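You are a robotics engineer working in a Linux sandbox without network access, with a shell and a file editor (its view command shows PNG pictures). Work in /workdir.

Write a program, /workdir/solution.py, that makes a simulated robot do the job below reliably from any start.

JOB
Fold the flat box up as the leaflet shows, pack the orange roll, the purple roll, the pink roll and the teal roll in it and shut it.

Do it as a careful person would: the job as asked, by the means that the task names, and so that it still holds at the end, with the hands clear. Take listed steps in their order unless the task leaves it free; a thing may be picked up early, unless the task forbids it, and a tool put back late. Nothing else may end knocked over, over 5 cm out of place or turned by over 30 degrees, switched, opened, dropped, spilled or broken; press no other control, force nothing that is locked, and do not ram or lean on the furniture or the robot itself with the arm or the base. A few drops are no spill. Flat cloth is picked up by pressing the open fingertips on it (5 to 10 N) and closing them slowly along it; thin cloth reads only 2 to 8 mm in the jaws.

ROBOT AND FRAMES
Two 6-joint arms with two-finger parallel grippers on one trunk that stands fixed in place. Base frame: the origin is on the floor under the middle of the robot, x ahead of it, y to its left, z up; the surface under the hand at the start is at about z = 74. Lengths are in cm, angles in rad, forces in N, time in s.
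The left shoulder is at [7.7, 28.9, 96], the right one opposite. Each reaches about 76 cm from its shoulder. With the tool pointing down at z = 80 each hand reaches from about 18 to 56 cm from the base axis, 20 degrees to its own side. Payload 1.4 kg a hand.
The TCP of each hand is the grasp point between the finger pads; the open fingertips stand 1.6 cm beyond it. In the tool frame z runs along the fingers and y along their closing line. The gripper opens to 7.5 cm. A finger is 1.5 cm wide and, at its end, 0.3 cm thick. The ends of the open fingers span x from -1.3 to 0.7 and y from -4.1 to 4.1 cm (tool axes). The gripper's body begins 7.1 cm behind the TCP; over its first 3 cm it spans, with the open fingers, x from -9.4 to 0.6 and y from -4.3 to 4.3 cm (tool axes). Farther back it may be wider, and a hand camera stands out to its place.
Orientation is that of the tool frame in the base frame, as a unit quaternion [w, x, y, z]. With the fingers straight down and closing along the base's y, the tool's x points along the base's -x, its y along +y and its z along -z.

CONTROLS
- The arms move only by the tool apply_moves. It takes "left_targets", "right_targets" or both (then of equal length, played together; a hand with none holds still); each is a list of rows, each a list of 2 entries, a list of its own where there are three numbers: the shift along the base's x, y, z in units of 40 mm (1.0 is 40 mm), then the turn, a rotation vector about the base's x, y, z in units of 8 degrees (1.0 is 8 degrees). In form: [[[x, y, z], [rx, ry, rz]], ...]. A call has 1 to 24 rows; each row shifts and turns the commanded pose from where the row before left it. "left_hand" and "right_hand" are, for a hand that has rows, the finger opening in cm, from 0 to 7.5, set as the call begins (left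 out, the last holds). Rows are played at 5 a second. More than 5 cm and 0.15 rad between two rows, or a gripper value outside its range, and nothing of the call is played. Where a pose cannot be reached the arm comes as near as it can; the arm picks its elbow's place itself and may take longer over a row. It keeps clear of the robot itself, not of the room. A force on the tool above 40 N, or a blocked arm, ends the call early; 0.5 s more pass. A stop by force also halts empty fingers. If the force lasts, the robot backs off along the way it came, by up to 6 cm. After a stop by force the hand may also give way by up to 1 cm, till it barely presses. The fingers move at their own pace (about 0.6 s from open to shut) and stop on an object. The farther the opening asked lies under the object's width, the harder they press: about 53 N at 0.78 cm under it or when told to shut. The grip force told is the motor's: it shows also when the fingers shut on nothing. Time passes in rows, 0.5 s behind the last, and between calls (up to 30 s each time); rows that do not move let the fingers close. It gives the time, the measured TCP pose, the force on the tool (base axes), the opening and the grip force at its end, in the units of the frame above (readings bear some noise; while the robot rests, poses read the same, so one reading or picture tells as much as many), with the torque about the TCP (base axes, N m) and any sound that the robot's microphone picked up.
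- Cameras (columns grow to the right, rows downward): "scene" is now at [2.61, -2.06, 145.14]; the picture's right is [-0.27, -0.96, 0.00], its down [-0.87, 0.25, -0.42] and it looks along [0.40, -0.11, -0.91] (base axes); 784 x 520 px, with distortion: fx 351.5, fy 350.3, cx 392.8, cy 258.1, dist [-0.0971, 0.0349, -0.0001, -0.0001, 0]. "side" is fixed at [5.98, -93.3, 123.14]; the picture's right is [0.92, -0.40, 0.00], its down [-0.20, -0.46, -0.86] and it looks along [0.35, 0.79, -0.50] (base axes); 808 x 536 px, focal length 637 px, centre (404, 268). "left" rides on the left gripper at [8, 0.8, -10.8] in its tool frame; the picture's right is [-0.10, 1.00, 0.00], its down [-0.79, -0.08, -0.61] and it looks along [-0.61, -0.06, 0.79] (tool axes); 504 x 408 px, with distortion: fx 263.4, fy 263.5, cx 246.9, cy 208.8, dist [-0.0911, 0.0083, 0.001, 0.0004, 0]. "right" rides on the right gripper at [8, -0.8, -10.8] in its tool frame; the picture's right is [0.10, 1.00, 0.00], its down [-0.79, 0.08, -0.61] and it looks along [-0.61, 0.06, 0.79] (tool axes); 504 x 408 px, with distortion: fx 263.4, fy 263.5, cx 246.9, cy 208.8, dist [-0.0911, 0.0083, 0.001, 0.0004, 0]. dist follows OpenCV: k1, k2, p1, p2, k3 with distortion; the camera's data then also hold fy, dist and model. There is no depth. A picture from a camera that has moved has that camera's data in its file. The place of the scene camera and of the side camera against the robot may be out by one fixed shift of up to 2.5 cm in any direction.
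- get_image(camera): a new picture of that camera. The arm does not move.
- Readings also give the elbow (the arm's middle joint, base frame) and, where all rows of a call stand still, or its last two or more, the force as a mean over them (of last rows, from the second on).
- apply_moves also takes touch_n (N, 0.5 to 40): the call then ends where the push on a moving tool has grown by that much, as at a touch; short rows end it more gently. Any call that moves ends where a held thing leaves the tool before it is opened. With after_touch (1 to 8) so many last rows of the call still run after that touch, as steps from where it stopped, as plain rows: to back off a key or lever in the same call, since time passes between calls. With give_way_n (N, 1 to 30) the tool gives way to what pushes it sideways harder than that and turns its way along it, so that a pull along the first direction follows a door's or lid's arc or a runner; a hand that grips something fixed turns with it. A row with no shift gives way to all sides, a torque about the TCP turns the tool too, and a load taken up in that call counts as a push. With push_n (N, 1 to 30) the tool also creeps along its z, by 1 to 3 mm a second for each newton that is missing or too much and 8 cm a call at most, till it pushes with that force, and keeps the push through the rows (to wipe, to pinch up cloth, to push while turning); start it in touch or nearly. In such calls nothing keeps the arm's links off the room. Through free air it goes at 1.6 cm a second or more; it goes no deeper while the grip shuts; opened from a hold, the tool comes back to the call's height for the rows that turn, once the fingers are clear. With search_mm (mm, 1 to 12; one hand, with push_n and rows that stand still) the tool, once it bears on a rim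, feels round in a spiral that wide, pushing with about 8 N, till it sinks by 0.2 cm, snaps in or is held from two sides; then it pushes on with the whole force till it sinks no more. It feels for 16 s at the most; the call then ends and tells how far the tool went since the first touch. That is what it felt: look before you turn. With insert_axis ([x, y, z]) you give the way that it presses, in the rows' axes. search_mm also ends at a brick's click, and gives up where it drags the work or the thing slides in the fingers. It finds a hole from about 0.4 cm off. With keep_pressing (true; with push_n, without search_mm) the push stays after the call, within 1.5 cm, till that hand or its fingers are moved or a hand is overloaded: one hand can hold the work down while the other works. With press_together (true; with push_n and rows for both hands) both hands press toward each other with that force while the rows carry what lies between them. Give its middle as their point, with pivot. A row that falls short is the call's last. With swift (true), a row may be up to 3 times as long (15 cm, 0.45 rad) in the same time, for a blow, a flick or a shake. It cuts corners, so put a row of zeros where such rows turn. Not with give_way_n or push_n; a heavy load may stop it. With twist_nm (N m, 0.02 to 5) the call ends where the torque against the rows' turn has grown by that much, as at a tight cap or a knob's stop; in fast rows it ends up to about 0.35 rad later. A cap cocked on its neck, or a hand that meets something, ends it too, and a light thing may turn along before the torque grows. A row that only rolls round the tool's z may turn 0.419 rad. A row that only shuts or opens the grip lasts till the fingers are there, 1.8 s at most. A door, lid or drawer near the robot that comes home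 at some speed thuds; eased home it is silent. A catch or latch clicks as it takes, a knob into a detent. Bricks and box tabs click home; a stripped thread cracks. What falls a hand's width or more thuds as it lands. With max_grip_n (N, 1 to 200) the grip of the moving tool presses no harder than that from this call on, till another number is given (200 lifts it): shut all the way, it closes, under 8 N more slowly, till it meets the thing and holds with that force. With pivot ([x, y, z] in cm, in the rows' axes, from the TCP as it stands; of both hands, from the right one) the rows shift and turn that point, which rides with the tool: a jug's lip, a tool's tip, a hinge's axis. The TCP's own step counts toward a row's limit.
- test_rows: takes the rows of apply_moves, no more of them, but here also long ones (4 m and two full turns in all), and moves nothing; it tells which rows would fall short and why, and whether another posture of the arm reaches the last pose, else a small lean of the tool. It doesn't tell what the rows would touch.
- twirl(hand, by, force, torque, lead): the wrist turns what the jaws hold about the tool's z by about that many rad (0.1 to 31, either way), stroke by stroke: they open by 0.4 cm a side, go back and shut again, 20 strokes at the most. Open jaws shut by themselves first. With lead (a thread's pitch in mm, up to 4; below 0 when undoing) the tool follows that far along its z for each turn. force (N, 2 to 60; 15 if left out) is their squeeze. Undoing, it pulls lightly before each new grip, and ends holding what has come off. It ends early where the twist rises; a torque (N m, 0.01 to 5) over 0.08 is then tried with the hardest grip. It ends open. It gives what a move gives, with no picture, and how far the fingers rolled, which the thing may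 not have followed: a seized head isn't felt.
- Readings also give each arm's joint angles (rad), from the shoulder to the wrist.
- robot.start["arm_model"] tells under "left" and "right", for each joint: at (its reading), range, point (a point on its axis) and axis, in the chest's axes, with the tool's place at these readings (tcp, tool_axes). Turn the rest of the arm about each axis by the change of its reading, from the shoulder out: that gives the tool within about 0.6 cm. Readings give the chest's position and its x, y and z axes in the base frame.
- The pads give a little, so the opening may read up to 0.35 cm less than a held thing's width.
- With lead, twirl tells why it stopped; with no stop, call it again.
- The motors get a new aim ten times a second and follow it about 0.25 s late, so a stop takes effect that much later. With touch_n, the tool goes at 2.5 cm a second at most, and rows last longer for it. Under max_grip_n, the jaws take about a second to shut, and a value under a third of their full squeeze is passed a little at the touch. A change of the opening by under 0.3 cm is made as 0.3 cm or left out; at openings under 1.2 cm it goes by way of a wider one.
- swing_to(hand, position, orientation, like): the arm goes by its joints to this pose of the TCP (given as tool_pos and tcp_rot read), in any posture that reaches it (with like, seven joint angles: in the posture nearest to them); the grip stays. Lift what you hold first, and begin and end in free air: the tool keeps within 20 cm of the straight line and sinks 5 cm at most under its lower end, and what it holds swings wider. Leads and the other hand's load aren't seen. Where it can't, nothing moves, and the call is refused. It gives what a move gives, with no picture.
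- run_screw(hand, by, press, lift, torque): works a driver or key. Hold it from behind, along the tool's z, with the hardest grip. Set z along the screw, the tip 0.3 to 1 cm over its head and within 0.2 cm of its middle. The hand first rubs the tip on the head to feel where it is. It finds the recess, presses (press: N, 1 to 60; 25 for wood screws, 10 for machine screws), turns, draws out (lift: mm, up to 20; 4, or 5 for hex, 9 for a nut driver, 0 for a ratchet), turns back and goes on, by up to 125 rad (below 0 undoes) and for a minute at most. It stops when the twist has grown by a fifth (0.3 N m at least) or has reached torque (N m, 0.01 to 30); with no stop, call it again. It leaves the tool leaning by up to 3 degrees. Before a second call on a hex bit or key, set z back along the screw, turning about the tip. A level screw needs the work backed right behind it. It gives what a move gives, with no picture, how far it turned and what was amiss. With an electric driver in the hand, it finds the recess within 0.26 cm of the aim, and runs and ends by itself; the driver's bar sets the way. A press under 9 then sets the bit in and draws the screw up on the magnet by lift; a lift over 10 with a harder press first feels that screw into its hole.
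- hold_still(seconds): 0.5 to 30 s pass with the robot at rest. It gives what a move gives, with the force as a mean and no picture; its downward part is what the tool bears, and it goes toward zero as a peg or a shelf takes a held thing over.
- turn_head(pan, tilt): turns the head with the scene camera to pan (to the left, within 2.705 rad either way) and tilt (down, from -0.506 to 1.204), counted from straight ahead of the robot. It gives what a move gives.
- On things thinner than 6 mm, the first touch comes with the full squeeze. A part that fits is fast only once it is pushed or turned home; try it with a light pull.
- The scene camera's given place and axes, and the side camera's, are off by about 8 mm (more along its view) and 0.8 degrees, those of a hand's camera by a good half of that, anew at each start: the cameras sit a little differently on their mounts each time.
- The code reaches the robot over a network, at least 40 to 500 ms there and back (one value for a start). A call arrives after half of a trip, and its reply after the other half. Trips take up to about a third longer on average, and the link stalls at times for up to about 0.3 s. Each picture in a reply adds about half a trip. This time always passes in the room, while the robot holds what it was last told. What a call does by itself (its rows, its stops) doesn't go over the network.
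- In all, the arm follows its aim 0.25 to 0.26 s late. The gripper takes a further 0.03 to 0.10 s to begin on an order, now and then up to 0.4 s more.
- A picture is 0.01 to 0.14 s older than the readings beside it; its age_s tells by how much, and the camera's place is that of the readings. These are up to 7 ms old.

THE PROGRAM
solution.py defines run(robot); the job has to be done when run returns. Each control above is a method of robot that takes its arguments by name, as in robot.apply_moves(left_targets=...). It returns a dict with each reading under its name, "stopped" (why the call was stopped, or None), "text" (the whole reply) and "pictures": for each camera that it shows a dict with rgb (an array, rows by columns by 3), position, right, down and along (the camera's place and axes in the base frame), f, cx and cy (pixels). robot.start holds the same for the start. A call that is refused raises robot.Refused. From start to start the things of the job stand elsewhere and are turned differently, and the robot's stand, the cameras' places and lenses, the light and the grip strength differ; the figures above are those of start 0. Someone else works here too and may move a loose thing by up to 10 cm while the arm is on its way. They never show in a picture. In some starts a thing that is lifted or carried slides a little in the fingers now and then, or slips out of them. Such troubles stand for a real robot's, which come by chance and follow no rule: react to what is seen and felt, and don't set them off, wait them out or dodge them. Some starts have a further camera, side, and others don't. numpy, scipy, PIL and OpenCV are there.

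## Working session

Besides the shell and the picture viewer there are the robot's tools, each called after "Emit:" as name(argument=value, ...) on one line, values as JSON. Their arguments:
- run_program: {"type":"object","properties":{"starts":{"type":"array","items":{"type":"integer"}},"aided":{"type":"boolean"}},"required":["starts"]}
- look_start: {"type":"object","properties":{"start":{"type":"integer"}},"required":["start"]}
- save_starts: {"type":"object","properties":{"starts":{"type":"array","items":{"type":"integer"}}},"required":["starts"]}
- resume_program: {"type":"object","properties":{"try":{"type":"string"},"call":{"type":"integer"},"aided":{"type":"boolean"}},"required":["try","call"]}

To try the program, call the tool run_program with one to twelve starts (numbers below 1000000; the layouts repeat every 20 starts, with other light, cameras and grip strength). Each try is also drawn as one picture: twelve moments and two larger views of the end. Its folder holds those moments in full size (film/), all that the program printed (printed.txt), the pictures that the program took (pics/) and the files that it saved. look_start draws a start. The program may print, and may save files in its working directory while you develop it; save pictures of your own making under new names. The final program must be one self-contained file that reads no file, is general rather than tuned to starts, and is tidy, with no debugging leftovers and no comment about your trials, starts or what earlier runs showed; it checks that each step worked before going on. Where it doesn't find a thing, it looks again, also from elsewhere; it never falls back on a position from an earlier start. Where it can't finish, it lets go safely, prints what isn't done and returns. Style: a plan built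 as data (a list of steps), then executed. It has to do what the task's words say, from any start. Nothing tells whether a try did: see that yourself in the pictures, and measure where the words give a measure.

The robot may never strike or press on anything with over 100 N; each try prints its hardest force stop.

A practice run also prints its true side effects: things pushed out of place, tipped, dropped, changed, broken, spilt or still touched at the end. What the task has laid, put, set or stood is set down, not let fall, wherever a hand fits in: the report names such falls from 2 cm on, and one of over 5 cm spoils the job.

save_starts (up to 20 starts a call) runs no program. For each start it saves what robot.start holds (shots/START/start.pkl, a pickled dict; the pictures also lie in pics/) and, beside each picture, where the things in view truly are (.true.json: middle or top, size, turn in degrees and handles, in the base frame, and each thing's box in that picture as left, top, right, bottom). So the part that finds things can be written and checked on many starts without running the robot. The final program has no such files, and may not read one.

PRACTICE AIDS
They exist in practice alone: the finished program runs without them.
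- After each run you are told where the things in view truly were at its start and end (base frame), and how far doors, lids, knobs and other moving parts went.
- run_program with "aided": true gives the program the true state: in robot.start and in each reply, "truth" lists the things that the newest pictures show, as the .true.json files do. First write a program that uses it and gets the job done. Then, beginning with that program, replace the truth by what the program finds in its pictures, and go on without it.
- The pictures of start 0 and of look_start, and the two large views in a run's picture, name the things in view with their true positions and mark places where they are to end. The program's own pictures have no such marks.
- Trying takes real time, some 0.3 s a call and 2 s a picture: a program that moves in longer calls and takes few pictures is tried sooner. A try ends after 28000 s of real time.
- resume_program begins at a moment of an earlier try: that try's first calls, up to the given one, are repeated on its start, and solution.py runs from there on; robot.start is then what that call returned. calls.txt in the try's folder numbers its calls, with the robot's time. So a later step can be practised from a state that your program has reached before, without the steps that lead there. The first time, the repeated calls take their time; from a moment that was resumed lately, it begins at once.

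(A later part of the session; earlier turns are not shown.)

```bash
cd /workdir && ls && diff old/src_ctx28/h_lid.py src/h_lid.py; cat old/src_ctx28/h_lid.py
```

```text
__pycache__
build.py
c.sh
cam.py
cc.sh
common.py
devbot.py
dg.sh
dup.py
dv.py
dw.py
e17.py
e18.py
e19.py
e20.py
e21.py
e22.py
e23.py
e24.py
e25.py
e26.py
e27.py
e28.py
e29.py
e30.py
e31.py
e32.py
e33.py
e33t.py
e34.py
e35.py
e36.py
e37.py
e38.py
e39.py
e40.py
e41.py
e42.py
e43.py
e44.py
e45.py
e46.py
e47.py
e48.py
e49.py
e50.py
e51.py
e52.py
e53.py
ed.py
f.sh
final.py
final_run.py
flatfit.py
fr.py
fr2.py
gen53.py
l.sh
lifts.py
lk.py
lw.py
mk.sh
mock.py
mont.py
old
p.sh
p1.py
p2.py
p3.py
p4.py
pics
pm.py
rl.py
runs
shots
show.sh
solution.py
src
start0
t11.py
t12.py
t13.py
t14.py
t15.py
t16.py
t17.py
t18.py
t19.py
t20.py
t21.py
t22.py
t23.py
t24.py
t25.py
t26.py
t27.py
t28.py
t29.py
t30.py
t31.py
t32.py
t33.py
t34.py
t35.py
t36.py
t37.py
t38.py
t39.py
t40.py
t41.py
t42.py
t43.py
t44.py
t45.py
t46.py
t47.py
t48.py
t49.py
t50.py
t51.py
t52.py
tk.py
tu.py
tv.py
v
8c8,9
< CAGE, TUCK_DEPTH = 5, 2      # the jaws' opening round the lid's corner, and the depth of the front fingertip
---
> CAGE = 5        # the jaws' opening round the lid's corner
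> TUCK_DEPTH, EDGE_DEPTH = 2, 3.1     # how far down the flap the front fingertip is: clear of the wall top, and at the flap's edge
174,175c175,179
< def tuck_flap(robot, style):
<     """The left hand pushes the flap under the lid and lowers it in behind the inner wall, while the right one backs the box."""
---
> def tuck_flap(robot, style, first):
>     """The left hand pushes the flap under the lid and lowers it in behind the inner wall, while the right one backs the box.
> 
>     first is how far down the flap the push begins.
>     """
178c182,183
<     robot.move(arm, lifted(on_corner(robot.box, max(robot.box.angles["lid"], AJAR - 3), flap, 2.3, *style, .6), .5), step=.8, wait=1)
---
>     ready = on_corner(robot.box, max(robot.box.angles["lid"], AJAR - 3), flap, max(first, 2.3), *style, .6)
>     robot.move(arm, lifted(ready, .5), step=.8, wait=1)
193c198
<     press, stages = 0, [(flap, 1.6, .6, 0), (68, 1.9, 0, .8), (78, TUCK_DEPTH, -.1, 1.8), (88, TUCK_DEPTH, -.2, 2.8)]
---
>     press, stages = 0, [(flap, first - .4, .6, 0), (68, first - .1, 0, .8), (78, first, -.1, 1.8), (88, first, -.2, 2.8)]
195c200
<         for stage in stages + [(100, TUCK_DEPTH, -beyond, force) for force in (push - .8, push)]:
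---
>         for stage in stages + [(100, (first + TUCK_DEPTH) / 2, -beyond, push - .8), (100, TUCK_DEPTH, -beyond, push)]:
225c230
<         tucked = tuck_flap(robot, style)
---
>         tucked = tuck_flap(robot, style, TUCK_DEPTH if tries == 1 else EDGE_DEPTH)


# ---------------------------------------------------------------- the back wall and the lid
# The lid has no catch. The flap is creased only so far that it still springs against the inner wall, which holds the lid.

LID_CREASE, FLAP_CREASE = -12.58, -28.85
SPRUNG_LID, AJAR, TUCKING = 40, 60, 70
CAGE, TUCK_DEPTH = 5, 2      # the jaws' opening round the lid's corner, and the depth of the front fingertip
STYLES = [(lean, flip) for lean in range(-40, 41, 10) for flip in (1, -1)]
RAISED, SHUT = {"back wall": 22, "lid": 1, "flap": 57}, {"back wall": 87, "lid": 94, "flap": 85}
FLAP_OVER, FLAP_REST = vec(112), vec(58)


def flap_grip(cut):
    """The roll with which the flap's edge is taken, and how deep."""
    roll = np.clip(cut.rests[0] - 40, -25, 0)
    return roll, pinch_depth(cut, roll)


def lid_lifting(cut, depth, most, back=0):
    """The poses of a hand that holds the flap, as the back wall rises to the angle most."""
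    box, pose = cut.robot.box, cut.pinch(FLAP_REST, FLAP_REST[0] - 90, depth, back)[0]
    return [carried(pose, box, box.folded({"back wall": wall, "lid": min(wall / 2, 12)}), "lid") for wall in np.arange(0, most + 1, 7.)]


def plan_back(robot):
    cuts = [cut for cut in sections(robot, ["flap"]) if cut.arm.name == "right"]
    roll, depth = flap_grip(cuts[0])

    def rate(cut):
        poses = [cut.pinch(cut.rests, roll, depth, back)[0] for back in (6, 0)] + [cut.pinch(FLAP_OVER, FLAP_OVER[0] - 90, depth)[0]]
        rooms = [cut.room(poses + lid_lifting(cut, depth, 63, back), 3, also=family("back wall")) for back in (0, 4)]
        cut.most = 7 * (np.argmax(np.r_[np.min(rooms, 0), -1] < 0) - 4)
        return cut.most - abs(cut.lean) / 4 - abs(cut.along)

    _, cut = best_of(cuts, rate)
    for most in range(cut.most, 42, -7):
        poses = lid_lifting(cut, depth, most)[::-2] + lid_lifting(cut, depth, most - 28, 4)[-1:]
        hold = base_hold(robot, cut.arm, poses, 8, (1, 4))
        if hold is not None:
            return (most - 35) / 20, (cut, most, hold)
    return 0, None


def raise_back(robot):
    """Pinch the flap's raised edge, crease the flap, and stand the lid and the back wall up by it."""
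    cut, most, hold = planned(robot, plan_back)
    arm, (roll, depth) = cut.arm, flap_grip(cut)
    note("back", arm.name, cut.along, cut.lean, cut.flip, most, round(depth, 1))
    brace(robot, robot.other(arm), hold, 8)
    take_edge(robot, cut, roll, depth, vec(90 + roll), 3)
    over = steer(robot, cut, vec(90 + roll), FLAP_OVER, depth, 3, wait=2)
    steer(robot, cut, over, FLAP_REST, depth, 0)
    path, away = lid_lifting(cut, depth, most), lid_lifting(cut, depth, most, 4)
    for i in range(0, len(path), 4):
        robot.move(arm, *path[i:i + 4], swing=4, wait=1)
    wall = springs_back_to(most) - 5
    back = int(wall / 7)
    robot.move(arm, *path[:back - 1:-1], swing=4, wait=1)
    robot.move(arm, grip=3, wait=3)
    robot.move(arm, away[back], step=1.2)
    robot.box = robot.box.folded({**RAISED, "back wall": wall - 3})
    let_go(robot)
    return arm


def on_lid(box, wall, lid, along, roll, lean, flip, gap=0):
    """The open hand behind the lid with its front fingertip along from the lid's crease, and the load that closes the lid."""
    box = box.folded({"back wall": wall, "lid": lid})
    gap += max(0, (WIDTH["lid"] - along) * np.tan(np.radians(110 - wall - lid - roll)))
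    tip = box.on("lid", (0, LID_CREASE - along, -HALF - gap))
    pose = placed(tip, tool(box.R[:, 1], roll, lean, flip), (.55 * np.sign(lean * flip), flip * (WIDE / 2 + HALF), TIP))
    return pose, wrench(box.turns[NAMES.index("lid")][:, 2] * 18 / along * (wall > 85), tip - pose[0])


def astride_back(lid):
    """The wall's and the lid's angles, the front fingertip's place and the roll, with the rear fingertip on the back wall."""
    alongs = np.arange(4, 9, .02)
    spans = vec(.2, 1.4) + alongs[:, None] * heading(90 - lid) + HALF * heading(180 - lid)
    i = np.abs(np.linalg.norm(spans, axis=1) - WIDE - HALF).argmin()
    return 90, lid, alongs[i], np.degrees(np.arctan2(spans[i, 1], spans[i, 0]))


def on_corner(box, lid, flap, depth, lean, flip, gap=0):
    """The hand round the lid's front corner: one fingertip on the lid, the other against the flap, depth lower down."""
    tilt = np.degrees(np.arcsin(depth / CAGE))
    down = (depth - HALF + HALF * cos(flap)) / sin(flap)
    past = max(down - WIDTH["flap"], 0)
    out = (down - past) * cos(flap) + HALF * sin(flap) - past * sin(flap) * sin(tilt) / cos(tilt)
    tip = box.folded({"lid": lid + 90 - box.angles["back wall"]}).on("lid", (0, FLAP_CREASE - out - gap, depth - HALF))
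    return placed(tip, tool(-box.R[:, 1], tilt + lid - 90, lean, flip), (.55 * np.sign(lean * flip), -flip * CAGE / 2, TIP))


def sweep(box, style):
    """The poses and loads of the hand that stands the back wall up and brings the lid down, from clear of the lid on."""
    wall, lid, forward = box.angles["back wall"], box.angles["lid"], box.R[:, 1]
    if lid > SPRUNG_LID:        # a lid that has been down gives way too easily, so the rear finger has to push the wall
        (p, R), _ = on_lid(box, *astride_back(45), *style)
        path = [((p - back * forward, R), wrench(max(5 - 2 * back, 0) * forward)) for back in (7, 4, 2, 1, 0)]
    else:
        first = min(lid, 10)
        stages = [(a, first, np.interp(a + first, (15, 45), (15.2, 14)), 35) for a in np.linspace(min(wall, 60) - 5, 88, 7)]
        stages += [(90, a, np.interp(a, (12, 50), (14, 5.5)), 33) for a in np.linspace(first + 6, 52, 8)]
        stages = [stage for stage in stages if stage[0] + stage[1] > wall + lid - 20]
        (p, R), _ = on_lid(box, *stages[0], *style, .5)
        p = p + UP * max(0, TABLE + 1 - (p + R @ vec(0, -style[1] * WIDE / 2, TIP))[2])
        path = [((p, R), np.zeros(6))] + [on_lid(box, *stage, *style) for stage in stages[1:]]
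    p, R = path[0][0]
    return [((p - 5 * R[:, 2], R), np.zeros(6))] + path + [on_lid(box, *astride_back(AJAR), *style)]


def tucking_poses(box, style):
    ready = on_corner(box, AJAR + 2, box.angles["flap"], 2.5, *style, .6)
    stages = (TUCKING, 55, 1.6), (TUCKING, 115, TUCK_DEPTH), (85, 120, TUCK_DEPTH), (90, 90, -.1)
    return [lifted(ready, 2.5)] + [on_corner(box, *stage, *style) for stage in stages]


def plan_tuck(robot, backer):
    """The style of the left hand that tucks the flap in, while the right arm is at the joints backer."""
    arm, shut = robot.arms["left"], robot.box.folded({"back wall": 90, "lid": 90})

    def rate(style):
        poses = tucking_poses(robot.box.folded({"back wall": 90}), style)
        room = min(merit(robot, arm, poses, CAGE, box=shut, other=False), merit(robot, arm, poses[:4], CAGE, box=shut, other=backer[None]) + .3)
        return min(room, 1) * (1.8 - abs(style[0]) / 50)

    return best_of(STYLES, rate)


def plan_lid(robot):
    """The styles of the hands that sweep the lid down and tuck the flap in, and the pose in which the left one stops the box."""
    arm, helper, box = robot.arms["right"], robot.arms["left"], robot.box
    shape = box if box.angles["lid"] > SPRUNG_LID else box.folded(RAISED)

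    def poses(style):
        return [pose for pose, _ in sweep(box, style)]

    def rate(style):
        return min(1, merit(robot, arm, poses(style), box=shape, other=False)) * (1.8 - abs(style[0]) / 50)

    rating, style = best_of(STYLES, rate)
    if rating <= 0:
        return 0, None
    q, later = joints_of(arm, poses(style)[::-3]), [box.folded({"back wall": 90, "lid": a}) for a in (45, AJAR, AJAR + 8)]
    other_rating, other_style = plan_tuck(robot, q[0])
    stop = brace_pose(robot, helper, [(x, 9.5, 2.6) for x in (0, -3, 3)], q, 0, later) if other_rating > 0 else None
    return min(rating, other_rating) * (stop is not None), (style, other_style, stop)


def lower_lid(robot, style, stop):
    """With the left hand as a stop before the box, the right one stands the back wall up and brings the lid most of the way down."""
    arm, helper = robot.arms["right"], robot.arms["left"]
    note("shut", style, ((stop[0] + TIP * stop[1][:, 2] - robot.box.origin) @ robot.box.R).round(1), (stop[1][:, 2] @ robot.box.R).round(1))
    before = stop[0] + 1.5 * robot.box.R[:, 1], stop[1]
    robot.make_way(helper, [stop, lifted(stop, 6)])
    robot.travel(helper, lifted(before, 5), 0)
    robot.move(helper, before, stop, step=1, wait=1)
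    wall, lid = (robot.box.angles[name] for name in ("back wall", "lid"))
    if wall + lid < 60:
        robot.travel(arm, placed(robot.box.at((0, -26, 19)), tool(robot.box.R[:, 1], 25, *style)), WIDE)
        robot.look(arm.name, {"back wall": (wall - 20, wall + 15), "lid": (lid - 12, lid + 12)})
    path = sweep(robot.box, style)
    robot.travel(arm, path[0][0], WIDE)
    for pose, load in path[1:]:
        robot.move(arm, pose, load=load, step=.8, wait=1)
    forward = robot.box.R[:, 1]
    robot.move(arm, load=load + wrench(4 * forward), wait=4)
    gap = np.clip((arm.now[0] - pose[0] + TIP * (arm.now[1] - pose[1])[:, 2]) @ forward, .5, 2.2)
    robot.move(arm, (pose[0] + gap * forward, pose[1]), load=load + wrench(forward), wait=3)
    robot.box = Box(robot.box.place + (gap - .5) * forward, {**robot.box.angles, "back wall": 90, "lid": AJAR + 2})
    robot.move(helper, lifted(before, 1), (before[0] + robot.box.R @ vec(0, 2, 4), stop[1]), step=1)


def tuck_flap(robot, style):
    """The left hand pushes the flap under the lid and lowers it in behind the inner wall, while the right one backs the box."""
    backer, arm = robot.arms["right"], robot.arms["left"]
    flap, forward = np.clip(robot.box.angles["flap"], 40, 58), robot.box.R[:, 1]
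    robot.move(arm, lifted(on_corner(robot.box, max(robot.box.angles["lid"], AJAR - 3), flap, 2.3, *style, .6), .5), step=.8, wait=1)
    robot.settle(arm, .35, 2)
    backing = backer.pose(backer.goal)[1] @ vec(0, 0, TIP) - forward * WIDE / 2

    def go(lid, flap, depth, gap, push, press):
        """How far above its aim the rear fingertip stays."""
        trace(round(lid), round(flap), depth, round(push, 1), round(press, 1))
        goal, rear = on_corner(robot.box, lid, flap, depth, *style, gap), vec(0, style[1] * CAGE / 2, TIP)
        inward, down = robot.box.folded({"lid": lid}).turns[NAMES.index("lid")].T[1:]
        loads = {"left": wrench(push * inward, goal[1] @ (rear * vec(1, -1, 1))) + wrench(press * down, goal[1] @ rear),
                 "right": wrench(.7 * push * forward, backing)}
        paths = {"left": np.linspace(arm.goal, arm.joints(*goal), 5)[1:], "right": [backer.goal]}
        robot.play(paths, None, loads, wait=1)
        return (arm.now[0] - goal[0] + (arm.now[1] - goal[1]) @ rear)[2]

    press, stages = 0, [(flap, 1.6, .6, 0), (68, 1.9, 0, .8), (78, TUCK_DEPTH, -.1, 1.8), (88, TUCK_DEPTH, -.2, 2.8)]
    for push, beyond in ((4.3, .55), (5.5, .8), (6.8, 1.1)):
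        for stage in stages + [(100, TUCK_DEPTH, -beyond, force) for force in (push - .8, push)]:
            press = np.clip(press + np.clip(1.5 * go(TUCKING, *stage, press), -1, 1), -4, 3)
        go(76, 100, TUCK_DEPTH, -beyond, push, press + 1)
        tucked = go(82, 100, TUCK_DEPTH, -beyond, push, press + 2.5) < .35 and go(85, 100, 1.1, -beyond, push, press + 3.5) < .9
        if tucked:
            for force in (6, 9, 1):
                go(88, 90, -.1, 0, 0, force)
            break
        stages = []     # the flap's edge stands on the wall top, so it has to be pushed further under
        go(77, 100, TUCK_DEPTH, -beyond, push, press)
    else:
        go(TUCKING, flap, 1.6, .6, 0, 0)
    robot.rise(arm, 7)
    robot.box = robot.box.folded({"lid": 88, "flap": 86} if tucked else {"lid": TUCKING, "flap": flap})
    return tucked


def shut_lid(robot):
    arm = robot.arms["left"]
    sweeping, style, stop = planned(robot, plan_lid)
    lower_lid(robot, sweeping, stop)
    tucked = False
    for tries in itertools.count():
        robot.travel(arm, tucking_poses(robot.box, style)[0], CAGE)
        robot.look(arm.name, {"lid": (AJAR - 15, 92), "flap": (40, 90)}, 1)
        check(robot, f"tuck {style}")
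        if tucked and robot.box.angles["back wall"] + robot.box.angles["lid"] > 165:
            break
        if tries == 3:
            raise Failed("the flap does not go in")
        tucked = tuck_flap(robot, style)
    robot.move(robot.arms["right"], wait=2)
    robot.rise(robot.arms["right"], 8)
    robot.box = robot.box.folded(SHUT)
```

```bash
cd /workdir && cp src/h_lid.py old/h_lid_deep.py && cp old/src_ctx28/h_lid.py src/h_lid.py && cat t52.py && cat src/j_plan.py && cat src/i_slide.py
```

```text
import glob,re
rows=[]
for d in sorted(glob.glob('runs/11[46]_*')+glob.glob('runs/122_*')):
    try: L=open(d+'/log.txt').read().split('\n')
    except OSError: continue
    T={}; tr=None; rest=None; prev=None
    for l in L:
        if l.startswith('#'):
            if re.match(r'# \d+ -?\d+ [-\d.]+ [-\d.]+ [-\d.]+$',l): tr=l.split()[1:]
            if ' tuck (' in l: rest=T.get('flap')
            continue
        if '|' in l:
            for k,v in re.findall(r'(bw|lid|flap)(-?\d+)',l.split('|')[1]): T[k]=int(v)
        if ' go:' in l and tr:
            e=re.findall(r' e(\S+)',l)
            if len(e)<2: continue
            cur=[float(x) for x in e[0].split(',')],float(e[1].split(',')[1])
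            if tr[0]=='70': push=cur,T['flap']
            if tr[0]=='82' and rest and rest>44: rows.append((T['flap'],T['bw']+T['lid']-90,d[5:].replace('start',''),rest,tr[3],cur,push))
            tr=None
for r in sorted(rows): print(f'flap{r[0]} th{r[1]} {r[2]} rest{r[3]} p{r[4]} y{r[5][0][1]} z{r[5][0][2]} R{r[5][1]} d{r[5][0][1]-r[5][1]:.1f} | at push flap{r[6][1]} y{r[6][0][0][1]}')


# ---------------------------------------------------------------- the steps

HEAD_POSES = (-.15, 1.08), (-.45, 1.0), (.15, 1.0), (-.15, .85)
# Views of the blank for each hand: a place in box axes, and the hand's heading, roll and lean.
VIEWS = {"right": (((2, 0, 16), 0, 0, 0), ((0, -4, 8), 90, 15, 0), ((-2, -8, 8), -60, -20, 0), ((0, -18, 9), 0, 15, -20)),
         "left": (((0, 6, 14), -50, 0, -15), ((0, 8, 9), 0, -20, 0), ((0, 8, 9), -110, 15, -20))}
EARS = "far front ear", "near front ear", "far back ear", "near back ear"
FRONT_SHAPES = LOCKED, *(front_shape(*angles) for angles in ((52, 57, 40), (52, 35, 4), (28, 40, 5), (3, 25, 8)))
LID_SHAPES = RAISED, SHUT, *({**RAISED, "back wall": wall, "lid": lid} for wall, lid in ((50, 28), (54, 58), (85, 82)))
# Grips that lift an edge: the squeeze, and how far behind the crease the thumb stands at most. A flat edge meets only
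# the fingertip's rim and needs a hard squeeze, under which the thumb soon slips; a raised one sticks to the pad.
FLAT_GRIPS = (25, 4), (25, 2.4), (20, .9), (20, 4), (25, .9), (13, 2.4)
CHAIN_GRIPS = (13, 4), (18, 4), (25, 4)         # the thumb must not get onto the narrow wall top
RAISED_GRIPS = (8, 4), (10, 4), (6, 4), (18, 4)
UNTOUCHED = (38.5, -17, -7)     # where the search for a good place begins


def clear_hands(robot):
    """Put back a roll that is held, let go of the box and park both hands."""
    arm, grasp = robot.carrying or (None, None)
    if arm and holds_roll(arm):
        robot.travel(arm, lifted(grasp, OVER_WALLS))
        set_down(robot, arm, grasp)
    robot.carrying = None
    for arm in sorted(robot.arms.values(), key=lambda arm: arm is robot.bracing):
        if arm is robot.bracing:
            let_go(robot)
        elif robot.box and robot.clearance(arm, arm.goal, arm.opening, other=False) < 1.5:
            robot.move(arm, grip=WIDE if arm.opening > 4 else 3.5, squeeze=200, wait=4)
            p, R = arm.pose(arm.goal)
            if arm.margin(arm.joints(p - 4 * R[:, 2], R), 0) > 0:
                robot.move(arm, (p - 4 * R[:, 2], R), step=1)
            robot.rise(arm)
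    for name in ("right", "left"):
        robot.park(robot.arms[name])


def see_box(robot, view):
    """Find the box in a scene picture, wherever it has got to and whatever has sprung back; the view, placed against it."""
    known = robot.box
    changes = known and (LID_SHAPES if known.angles["back wall"] > 10 else FRONT_SHAPES if front_bend(known) > 30 else None)
    shapes = [known.folded(change) for change in changes] if changes else [known]
    guesses = [box for box in [find_box(view, shape) for shape in shapes] + shapes if box]
    if not guesses:
        raise Failed("the box cannot be seen")
    return robot.look("scene", slid=1.5, guesses=guesses, view=view)


def find_things(robot):
    """With the hands clear, find the box, the leaflet and the rolls; the head turns further if one is not seen."""
    clear_hands(robot)
    robot.rolls = {colour: place for colour, place in robot.rolls.items() if colour in robot.packed}
    for pan, tilt in HEAD_POSES:
        robot.take(robot.api.turn_head(pan=pan, tilt=tilt))
        try:
            view = see_box(robot, robot.view("scene"))
        except Failed as trouble:
            missing = str(trouble)
            continue
        see_packed(robot, view)
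        for colour in SPOTS.keys() - robot.rolls.keys():
            lies_badly(robot, view, colour)
        robot.leaflet = robot.leaflet or find_leaflet(view)
        missing = [f"the {colour} roll" for colour in SPOTS if colour not in robot.rolls] + ["the leaflet"] * (not robot.leaflet)
        if not missing:
            return
        missing = " and ".join(missing) + " cannot be seen"
    raise Failed(missing)


def survey(robot):
    robot.leaflet = None
    find_things(robot)
    robot.tray, robot.brink = list(robot.rolls.values()), min(SURE_TABLE, robot.box.place[0] - 7)


def calibrate(robot, name):
    """Look at the blank in several postures, which tells how far the arm's readings are off."""
    arm = robot.arms[name]

    def serves(pose):
        return merit(robot, arm, [pose]) > 1 and len(card_edges(arm.lens(pose), robot.box)[0]) > 110

    robot.park(robot.other(arm))
    for spot, angle, roll, lean in VIEWS[name]:
        poses = (placed(robot.box.at(spot + vec(x, y, 0)), tool(turn(UP, angle + swung) @ Y, roll, lean + more))
                 for x in (0, -4, 4) for y in (0, 5, 10) for swung in (0, -25, 25) for more in (0, -15, -30, -45, 15))
        for pose in itertools.islice(filter(serves, poses), 1):
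            robot.travel(arm, pose, WIDE)
            robot.look(name, slid=0)
    robot.park(arm)
    robot.look("scene", slid=0)
    note("cal", name, np.degrees(arm.offset).round(1))


def panel_needs(robot, name):
    stages = (0, plan_thumb), (18, plan_curl), (75, plan_thumb)
    return [({name: angle}, planner, [name]) for angle, planner in stages if angle > robot.box.angles[name] - 30]


def lift_off(robot, chain):
    """Fold a chain of panels until its edge stays high enough to be pinched; where one grip slips, the next is tried."""
    flat, raised = itertools.cycle(CHAIN_GRIPS if len(chain) > 1 else FLAT_GRIPS), itertools.cycle(RAISED_GRIPS)
    for _ in range(12):
        rest = sum(robot.box.angles[name] for name in chain)
        if rest >= PINCHED:
            return
        fold(robot, chain, *next(flat if rest < 2 else raised))
    raise Failed(f"the {chain[-1]} does not come off the table")


def vantage(robot, arm, name, shapes):
    """How sharply, and from which pose, a hand camera tells a crease's angle best, by edges that stand against the table."""
    box, parent = robot.box, PANELS[name][0]
    creases = [name] + [other for other in NAMES[1:] if other != name and box.angles[other]]
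    known = np.diag(np.r_[1, 1, 1, .05, .05, .05, 20, np.full(len(creases) - 1, 4)] ** -2)
    middle = (2 * box.on(parent, OUTLINES[parent].mean(0)) + box.crease(name)[0]) / 3

    def sharpness(pose, shape):
        lens = arm.lens(pose)
        points, normals, owners = card_edges(lens, shape)
        if len(points) < 40:
            return 0
        bare = shape.cast(lens.eye, lens.rays(lens.project(points) + 7 * normals))[0] == 0
        J = edge_rates(lens, shape, points[bare], normals[bare], owners[bare], creases)
        return np.linalg.inv(J.T @ J / 9 + known)[6, 6] ** -.5

    def rate(pose):
        return merit(robot, arm, [pose], touching=()) > 1.5 and min(sharpness(pose, shape) for shape in shapes)

    axes = [tool(turn(UP, angle) @ X, 0, lean) for angle in range(0, 360, 30) for lean in (-20, 0, 20, 40)]
    return best_of([placed(middle - far * R @ arm.camera[1][:, 2], R, arm.camera[0]) for R in axes for far in (23, 29)], rate)


def face(robot, arm, name, shapes):
    """Take a hand camera to where it tells these shapes of the box apart."""
    rating, pose = vantage(robot, arm, name, shapes)
    note(f"vantage {rating:.1f}")
    if not rating:
        raise Failed(f"no view of the {name}")
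    robot.travel(arm, pose, WIDE)


def measure(robot, arm, name):
    """Look from close by how far a panel stands up."""
    face(robot, arm, name, [robot.box.folded({name: robot.box.angles[name] + off}) for off in (-10, 8)])
    robot.look(arm.name, {name: (0, 88), **{ear: (-10, 0) for ear in family(name)[1:]}}, 1.5)
    check(robot, "measured")


def stand_up(robot, name, wished):
    """Fold a panel until it stays upright by itself; with each push a little less will do."""
    if robot.box.angles[name] >= PINCHED:       # a try that broke off may have left it anywhere
        with contextlib.suppress(Failed):
            measure(robot, robot.arms["right"], name)
    make_room(robot, panel_needs(robot, name), wished)
    for enough in (84, 83, 80, 78, 77, 76):
        lift_off(robot, [name])
        measure(robot, curl(robot, [name]) if robot.box.angles[name] < 48 else flatten(robot, [name], 160), name)
        if robot.box.angles[name] >= enough:
            return
    raise Failed(f"the {name} does not stay up")


def turn_ear(robot, name, least):
    """Fold an ear in; it is folded again where the hand was held up well short of its plan."""
    make_room(robot, [({}, plan_ear, ear) for ear in EARS if robot.box.angles[ear] < 40], UNTOUCHED, .7)
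    for enough in (77, 74, least):
        hoped = fold_ear(robot, name)
        if robot.box.angles[name] >= max(least, min(enough, hoped - 5)):
            return
    raise Failed(f"the {name} does not stay in")


def ready_to_roll(box):
    return box.angles["front wall"] > 13 and front_bend(box) > 38


def lift_front(robot):
    """Crease the front wall and the wall top so far that the inner wall can be rolled in. Returns the hand's place for that."""
    for _ in range(4):
        if front_bend(robot.box) > 30:
            make_room(robot, [({}, plan_roll)], (37, -14, -15), .5)
            cut = face_front(robot)
            if ready_to_roll(robot.box):
                return cut
        let_go(robot)
        if front_bend(robot.box) < PINCHED and robot.box.angles["front wall"] < 12:
            make_room(robot, [({}, plan_thumb, FRONT[1:])], (38.5, -15, -10))
            lift_off(robot, FRONT[1:])
        make_room(robot, [({}, plan_raise), (front_shape(25, 45, 0), plan_roll)], (37, -14, -15), .7)
        raise_front(robot)
    raise Failed("the front wall does not stay up")


def lock_front(robot):
    """Roll the inner wall in and press it home. Its tabs click as they go in, and without them the front wall springs back."""
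    if robot.box.angles["front wall"] < 80:
        cut = lift_front(robot)
        robot.clicks = 0
        roll_front(robot, cut)
        find_things(robot)
        check(robot, "rolled")
    for _ in range(3):
        if robot.box.angles["front wall"] > 80:
            press_home(robot)
            find_things(robot)
            check(robot, "pressed")
        if robot.clicks >= 2:
            break
    if robot.box.angles["front wall"] < 80:
        raise Failed("the tabs do not go into their slots")


def last_needs(robot, angles):
    return [(angles, plan_lid)] + [(angles, plan_carry, colour) for colour in SPOTS if colour not in robot.packed]


def lift_back(robot):
    if robot.box.angles["back wall"] < 10:
        flap = [({}, plan_thumb, ["flap"])] if robot.box.angles["flap"] < PINCHED else []
        make_room(robot, flap + [({"flap": max(17, robot.box.angles["flap"])}, plan_back)] + last_needs(robot, RAISED), (37, -12, 0))
        lift_off(robot, ["flap"])
        arm = raise_back(robot)
        check(robot, "back")
        robot.look(arm.name, {"back wall": (0, 45), "flap": (20, 80)})
    if robot.box.angles["back wall"] < 10:
        raise Failed("the back wall does not stay up")


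def pack(robot, *colours):
    for colour in colours:
        for tries in range(4):
            if colour in robot.packed or colour not in robot.rolls:
                break
            if in_box(robot.box, robot.rolls[colour]):
                nudge(robot, colour)
            else:
                carry(robot, colour, fussy=tries < 2)
        if np.abs(robot.box.local(robot.rolls.get(colour, (0, 99)))).max() > 5.6:
            raise Failed(f"the {colour} roll is not seen in the box")
        robot.packed.add(colour)


def is_shut(box):
    return box.angles["back wall"] + box.angles["lid"] > 176


def close(robot):
    """Shut the lid, and see with the hands clear that it stays shut."""
    if not is_shut(robot.box):
        make_room(robot, [({}, plan_lid)], (35, -12, 0), .6)
        shut_lid(robot)
        find_things(robot)
        check(robot, "shut")
    if not is_shut(robot.box):
        raise Failed("the lid springs open")


PLAN = [
    ("find the blank, the rolls and the leaflet", survey),
    ("measure the right arm", calibrate, "right"),
    ("measure the left arm", calibrate, "left"),
    ("measure again where the things are", survey),
    ("fold the far side up", stand_up, "far side", UNTOUCHED),
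    ("fold the near side up", stand_up, "near side", UNTOUCHED),
    ("fold the far back ear in", turn_ear, "far back ear", 78),
    ("fold the far front ear in", turn_ear, "far front ear", 68),
    ("fold the near front ear in", turn_ear, "near front ear", 68),
    ("fold the near back ear in", turn_ear, "near back ear", 78),
    ("fold the front wall up", lift_front),
    ("roll the inner wall in and lock its tabs", lock_front),
    ("fold the far wing in", stand_up, "far wing", (39, -12, 0)),
    ("fold the near wing in", stand_up, "near wing", (39, -12, 0)),
    ("fold the flap in and the back wall up", lift_back),
    *((f"pack the {colour} roll", pack, *list(SPOTS)[:k + 1]) for k, colour in enumerate(SPOTS)),
    ("see that all rolls lie at their places", pack, *SPOTS),
    ("shut the lid", close),
]


def attempt(robot, text, action, *arguments):
    """Do a step; after a mishap, clear the hands, look round and try again, at last elsewhere. Tells whether it worked."""
    robot.wary = 0
    for again in range(7):
        try:
            if again and action is not survey:
                find_things(robot)
            if again in (3, 5) and action not in (survey, calibrate):
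                move_aside(robot)
            action(robot, *arguments)
            return True
        except Exception as trouble:        # a failed check, a refused call, or a fit that breaks down on a poor picture
            print(f"Trying to {text}: {trouble}")
            note("FAILED", trouble)
            check(robot, "failed")
    return False


# ---------------------------------------------------------------- moving the box to where the arms can work on it

PLACES = np.array([(x, y, angle) for x in np.arange(30, 44, 1.5) for y in range(-32, -5, 2) for angle in range(-45, 21, 5)])
PRESSED = {"left": (("inner wall", 15), ("front wall", 10.6), ("base", 4), ("base", 0)),
           "right": (("flap", -30.3), ("lid", -26), ("lid", -19))}
ASTRIDE = 4.2       # the jaws' opening round the front wall


def table_room(robot, box):
    """How far the card stays from the tray and the leaflet."""
    owners = EDGE_OWNERS[::6]
    points = np.einsum("nij,nj->ni", box.turns[owners], EDGE_POINTS[::6]) + box.shifts[owners]
    low = points[points[:, 2] < TRAY_TOP + 2]
    rolls = [place for place in robot.rolls.values() if not in_box(robot.box, place)]
    gaps = [np.linalg.norm(low[:, :2] - place, axis=1).min() - TRAY_REACH for place in robot.tray + rolls]
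    return min(gaps + [leaflet_distance(points, *robot.leaflet).min() - 2])


def stages_to(box, place, count):
    return [Box(box.place + (place - box.place) * share, box.angles) for share in np.linspace(0, 1, count + 1)]


def apart(a, b):
    """How far apart two places are, with 3 degrees for a cm."""
    return np.linalg.norm((np.asarray(a) - b) * [1, 1, 1 / 3], axis=-1)


def lies_flat(box, name, y):
    return box.on(name, (0, y, 0))[2] < TABLE + HALF + .2


def sliding_holds(robot, place, both):
    """Where the hands press the card to slide it; None if they cannot."""
    box, later, holds, partner = robot.box, stages_to(robot.box, place, 2)[1:], {}, False
    alone = [[(x, y) for x in (0, -3, 3)] for y in (0, -4)]
    for name in ("right", "left"):
        arm = robot.arms[name]
        rows = [[(x, y) for x in (0, -4, 4)] for panel, y in PRESSED[name] if lies_flat(box, panel, y)] if both else alone
        poses = (brace_pose(robot, arm, row, partner, 6, later) for row in rows)
        pose = next((pose for pose in poses if pose is not None), None)
        if pose is not None:
            holds[name] = pose
            partner = joints_of(arm, [carried(pose, box, each, "base") for each in later[:1]])
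        if len(holds) == 1 + both:
            return holds
    return None


def slide(robot, place):
    """Press the card with the fingertips and slide it: with both hands where it has to turn."""
    holds = abs(place[2] - robot.box.place[2]) > 4 and sliding_holds(robot, place, True)
    if not holds:
        place = vec(*place[:2], robot.box.place[2])
        holds = sliding_holds(robot, place, False)
    if not holds:
        raise Failed("no way to slide the box")
    note("slide", robot.box.place.round(1), place, {n: ((p + TIP * R[:, 2] - robot.box.origin) @ robot.box.R).round(0) for n, (p, R) in holds.items()})
    arms, before = [robot.arms[name] for name in holds], robot.box
    robot.make_way(arms[0], [lifted(carried(holds[arms[0].name], before, box, "base"), 3) for box in stages_to(before, place, 2)])
    for arm in arms:
        robot.travel(arm, lifted(holds[arm.name], 5), 0)
    robot.look(arms[0].name)
    boxes = stages_to(robot.box, place, 1 + int(apart(place, before.place) / .45))
    paths, loads = {}, {}
    for arm in arms:
        pose = carried(holds[arm.name], before, robot.box, "base")
        pose = lifted(pose, robot.land(arm, pose, 1))
        poses = [carried(pose, robot.box, box, "base") for box in boxes]
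        paths[arm.name] = joints_of(arm, poses)
        loads[arm.name] = wrench(2 * unit(poses[-1][0] - pose[0]) - 6 * UP, TIP * pose[1][:, 2])
        robot.move(arm, pose, load=wrench(-6 * UP, TIP * pose[1][:, 2]), wait=2)
    robot.play(paths, loads=loads, wait=3)
    robot.box = boxes[-1]
    robot.play({arm.name: [arm.goal] for arm in arms}, wait=3)
    for arm in arms:
        robot.rise(arm, 8)
    robot.look(arms[0].name, slid=2)


def plan_tow(robot, place):
    """The arm that can take the box to a place by its front wall, and its pose with that wall between the fingertips."""
    box = robot.box

    def rate(option):
        arm, lean, pose = option
        room = min(merit(robot, arm, [lifted(carried(pose, box, each, "base"), by) for by in (0, 5)], ASTRIDE,
                         box=each, touching=FRONT + ["rolls"], other=False) for each in stages_to(box, place, 2))
        return min(room, 1) * (1.5 - abs(lean) / 50)

    return best_of([(arm, lean, placed(box.at((0, 8.2, WALL_TOP - 1.8)), tool(box.R[:, 1], 0, lean, flip)))
                    for arm in robot.arms.values() for lean, flip in STYLES], rate)


def tow(robot, place):
    """Pinch the front wall and draw the box along by it, with the rolls that it holds."""
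    before, (_, (arm, _, pose)) = robot.box, plan_tow(robot, place)
    note("tow", before.place.round(1), place, arm.name, _)
    robot.make_way(arm, [lifted(carried(pose, before, box, "base"), 3) for box in stages_to(before, place, 2)])
    robot.travel(arm, lifted(pose, 6), WIDE)
    robot.look(arm.name)
    pose = carried(pose, before, robot.box, "base")
    robot.move(arm, lifted(pose, 4.2), grip=ASTRIDE, wait=2)
    robot.lower(arm, pose, 4.2, 2.5)
    robot.move(arm, grip=0, squeeze=20, wait=6)
    if not .5 < arm.opening < 1.6:
        raise Failed("the fingers missed the front wall")
    boxes = stages_to(robot.box, place, 1 + int(apart(place, before.place) / .45))
    robot.move(arm, *(carried(pose, robot.box, box, "base") for box in boxes), load=wrench(-UP), wait=3)
    robot.box = boxes[-1]
    robot.move(arm, grip=ASTRIDE, wait=4)
    robot.rise(arm, 6)
    robot.move(arm, grip=WIDE, wait=3)
    robot.rolls.update({colour: robot.box.at((*before.local(at), 0))[:2] for colour, at in robot.rolls.items() if in_box(before, at)})
    see_packed(robot, robot.look(arm.name, slid=2))


def suitability(robot, place, needs, floor=0):
    """The lowest rating among plans with the box at a place. Each need gives the creases' angles, a planner and its arguments."""
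    imagined, lowest = copy.copy(robot), 1
    if place[0] < NEAREST:
        return 0
    imagined.bracing = None
    for angles, planner, *arguments in needs:
        imagined.box = Box(place, {**robot.box.angles, **angles})
        lowest = min(lowest, planner(imagined, *arguments)[0])
        if lowest <= floor:
            break
    return lowest


def best_place(robot, needs, wished, floor):
    """The free place that suits these needs best, if one is better than floor. The search spreads from a wished place."""
    box = robot.box
    tried, best, cramped = np.array([box.place]), (floor, None), min(table_room(robot, box), 0) - .3
    for place in PLACES[np.argsort(apart(PLACES, wished) + .3 * apart(PLACES, box.place))]:
        spacing = 1.4 + len(tried) / 25
        if apart(tried, place).min() < spacing or table_room(robot, Box(place, box.angles)) < 0:
            continue
        if min(table_room(robot, each) for each in stages_to(box, place, 5)[1:-1]) < cramped:
            continue
        tried = np.vstack([tried, place])
        rating = suitability(robot, place, needs, best[0])
        if rating > best[0] and (lies_flat(box, "lid", -26) or plan_tow(robot, place)[0] > 0):
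            best = rating, place
        if best[0] >= 1.1 - len(tried) / 100 - .1 or len(tried) > 70:
            break
    return best


def bring(robot, place):
    let_go(robot)
    (slide if lies_flat(robot.box, "lid", -26) else tow)(robot, place)


def move_aside(robot):
    """Take the box to another free place, where the arms come at it in other postures."""
    def elsewhere(imagined):
        return float(apart(imagined.box.place, robot.box.place) > 3.5), None

    _, place = best_place(robot, [({}, elsewhere)], (37, -13, -5), 0)
    if place is not None:
        bring(robot, place)


def make_room(robot, needs, wished=None, enough=.85):
    """Move the box to where the coming moves go well, unless they do where it is."""
    rating = suitability(robot, robot.box.place, needs)
    if rating >= enough:
        return
    best, place = best_place(robot, needs, robot.box.place if wished is None else wished, max(rating, 0) * 1.2)
    note("room", [need[1].__name__ for need in needs], round(rating, 2), round(best, 2), place)
    for _ in range(3 if place is not None else 0):
        bring(robot, place)
        if apart(robot.box.place, place) < 1.2 or suitability(robot, robot.box.place, needs) >= .8 * best:
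            break


def planned(robot, planner, *arguments):
    """The plan for a move; where there is hardly one, the box is moved first."""
    rating, plan = planner(robot, *arguments)
    if rating < .15 or robot.box.place[0] < NEAREST:
        make_room(robot, [({}, planner, *arguments)])
        rating, plan = planner(robot, *arguments)
    if rating <= 0:
        raise Failed("the arms cannot reach the box as they need to")
    return plan
```

```bash
cd /workdir && export OMP_NUM_THREADS=1 OPENBLAS_NUM_THREADS=1 && time python3 t52.py 2>&1 | head -80
```

```text
flap8 th88 122_120 rest56 p4.3 y2.1 z-1.2 R0.1 d2.0 | at push flap33 y1.6
flap11 th88 122_124 rest56 p4.3 y2.4 z-1.0 R-0.1 d2.5 | at push flap38 y1.9
flap15 th87 122_129 rest63 p4.3 y2.4 z-0.9 R-0.1 d2.5 | at push flap43 y1.5
flap17 th87 122_139 rest58 p4.3 y2.3 z-0.9 R-0.8 d3.1 | at push flap33 y1.8
flap26 th87 114_62 rest57 p4.3 y0.5 z0.7 R0.1 d0.4 | at push flap58 y1.1
flap27 th87 114_62 rest57 p5.5 y0.6 z0.8 R0.0 d0.6 | at push flap44 y0.8
flap28 th83 122_138 rest55 p4.3 y2.1 z-0.1 R-0.7 d2.8 | at push flap52 y1.1
flap41 th86 114_62 rest57 p6.8 y-3.8 z1.3 R2.0 d-5.8 | at push flap44 y-4.5
flap65 th80 114_62 rest56 p4.3 y0.2 z2.2 R0.6 d-0.4 | at push flap61 y1.1
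flap65 th80 114_62 rest56 p5.5 y0.1 z2.2 R0.1 d0.0 | at push flap65 y0.8
flap65 th80 114_62 rest56 p6.8 y0.2 z2.3 R0.0 d0.2 | at push flap65 y0.5
flap84 th79 116_92 rest56 p4.3 y-0.6 z0.5 R0.2 d-0.8 | at push flap85 y-0.3
flap85 th79 114_61 rest57 p4.3 y0.3 z0.7 R0.2 d0.1 | at push flap82 y0.7
flap85 th79 116_94 rest54 p4.3 y-0.2 z0.5 R0.3 d-0.5 | at push flap84 y0.1
flap85 th80 116_89 rest54 p4.3 y0.0 z0.8 R0.1 d-0.1 | at push flap83 y0.3
flap85 th93 122_128 rest85 p4.3 y-2.6 z0.1 R0.2 d-2.8 | at push flap85 y-3.1
flap87 th79 122_127 rest67 p4.3 y0.0 z0.7 R-0.1 d0.1 | at push flap87 y0.4
flap87 th80 114_76 rest55 p4.3 y0.1 z0.7 R0.1 d0.0 | at push flap91 y0.2
flap91 th86 116_93 rest57 p4.3 y-0.1 z-0.2 R-0.2 d0.1 | at push flap91 y0.2
flap94 th86 114_63 rest56 p4.3 y-0.2 z-0.1 R0.3 d-0.5 | at push flap92 y0.5
flap94 th86 116_80 rest54 p4.3 y0.1 z-0.8 R0.3 d-0.2 | at push flap97 y0.2
flap95 th85 114_75 rest55 p4.3 y0.1 z-0.4 R0.4 d-0.3 | at push flap96 y0.3
flap95 th85 116_84 rest56 p4.3 y0.0 z-0.5 R0.0 d0.0 | at push flap96 y0.1
flap96 th86 122_131 rest72 p4.3 y-1.2 z-0.2 R0.4 d-1.6 | at push flap101 y-1.1
flap97 th86 122_128 rest70 p4.3 y-0.5 z-0.2 R0.2 d-0.7 | at push flap94 y-0.3
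flap98 th83 116_92 rest56 p5.5 y-1.1 z-0.2 R0.1 d-1.2 | at push flap98 y-0.7
flap98 th85 116_98 rest55 p4.3 y0.0 z-0.4 R-0.1 d0.1 | at push flap98 y0.2
flap98 th86 116_91 rest56 p4.3 y0.4 z-0.3 R0.4 d0.0 | at push flap97 y0.7
flap100 th84 116_89 rest54 p5.5 y-0.3 z-0.2 R0.0 d-0.3 | at push flap100 y0.0
flap102 th85 116_99 rest58 p4.3 y-0.2 z-0.6 R0.3 d-0.5 | at push flap101 y0.1
flap104 th84 114_68 rest57 p4.3 y0.2 z-0.2 R0.4 d-0.2 | at push flap103 y0.8
flap105 th82 116_90 rest56 p4.3 y-0.1 z-0.3 R0.1 d-0.2 | at push flap101 y0.3
flap107 th83 114_76 rest55 p5.5 y-0.3 z-0.3 R0.1 d-0.4 | at push flap107 y0.0
flap107 th85 116_87 rest55 p4.3 y-0.2 z-0.5 R0.1 d-0.3 | at push flap102 y0.4
flap109 th84 114_61 rest57 p5.5 y-0.3 z-0.2 R0.1 d-0.4 | at push flap110 y0.3
flap110 th83 116_94 rest54 p5.5 y-0.7 z-0.3 R0.3 d-1.0 | at push flap107 y-0.3
flap110 th85 114_77 rest56 p4.3 y-0.3 z-0.6 R0.0 d-0.3 | at push flap108 y0.3
flap111 th84 122_127 rest67 p5.5 y-0.5 z-0.3 R0.0 d-0.5 | at push flap113 y0.0
flap117 th80 122_128 rest65 p5.5 y-1.0 z0.8 R0.2 d-1.2 | at push flap119 y-0.7
flap117 th81 122_128 rest65 p6.8 y-0.6 z0.8 R0.1 d-0.7 | at push flap117 y-0.3
flap119 th78 122_128 rest65 p4.3 y-1.4 z1.0 R0.3 d-1.7 | at push flap120 y-1.1
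real	0m0.116s
user	0m0.107s
sys	0m0.007s
```

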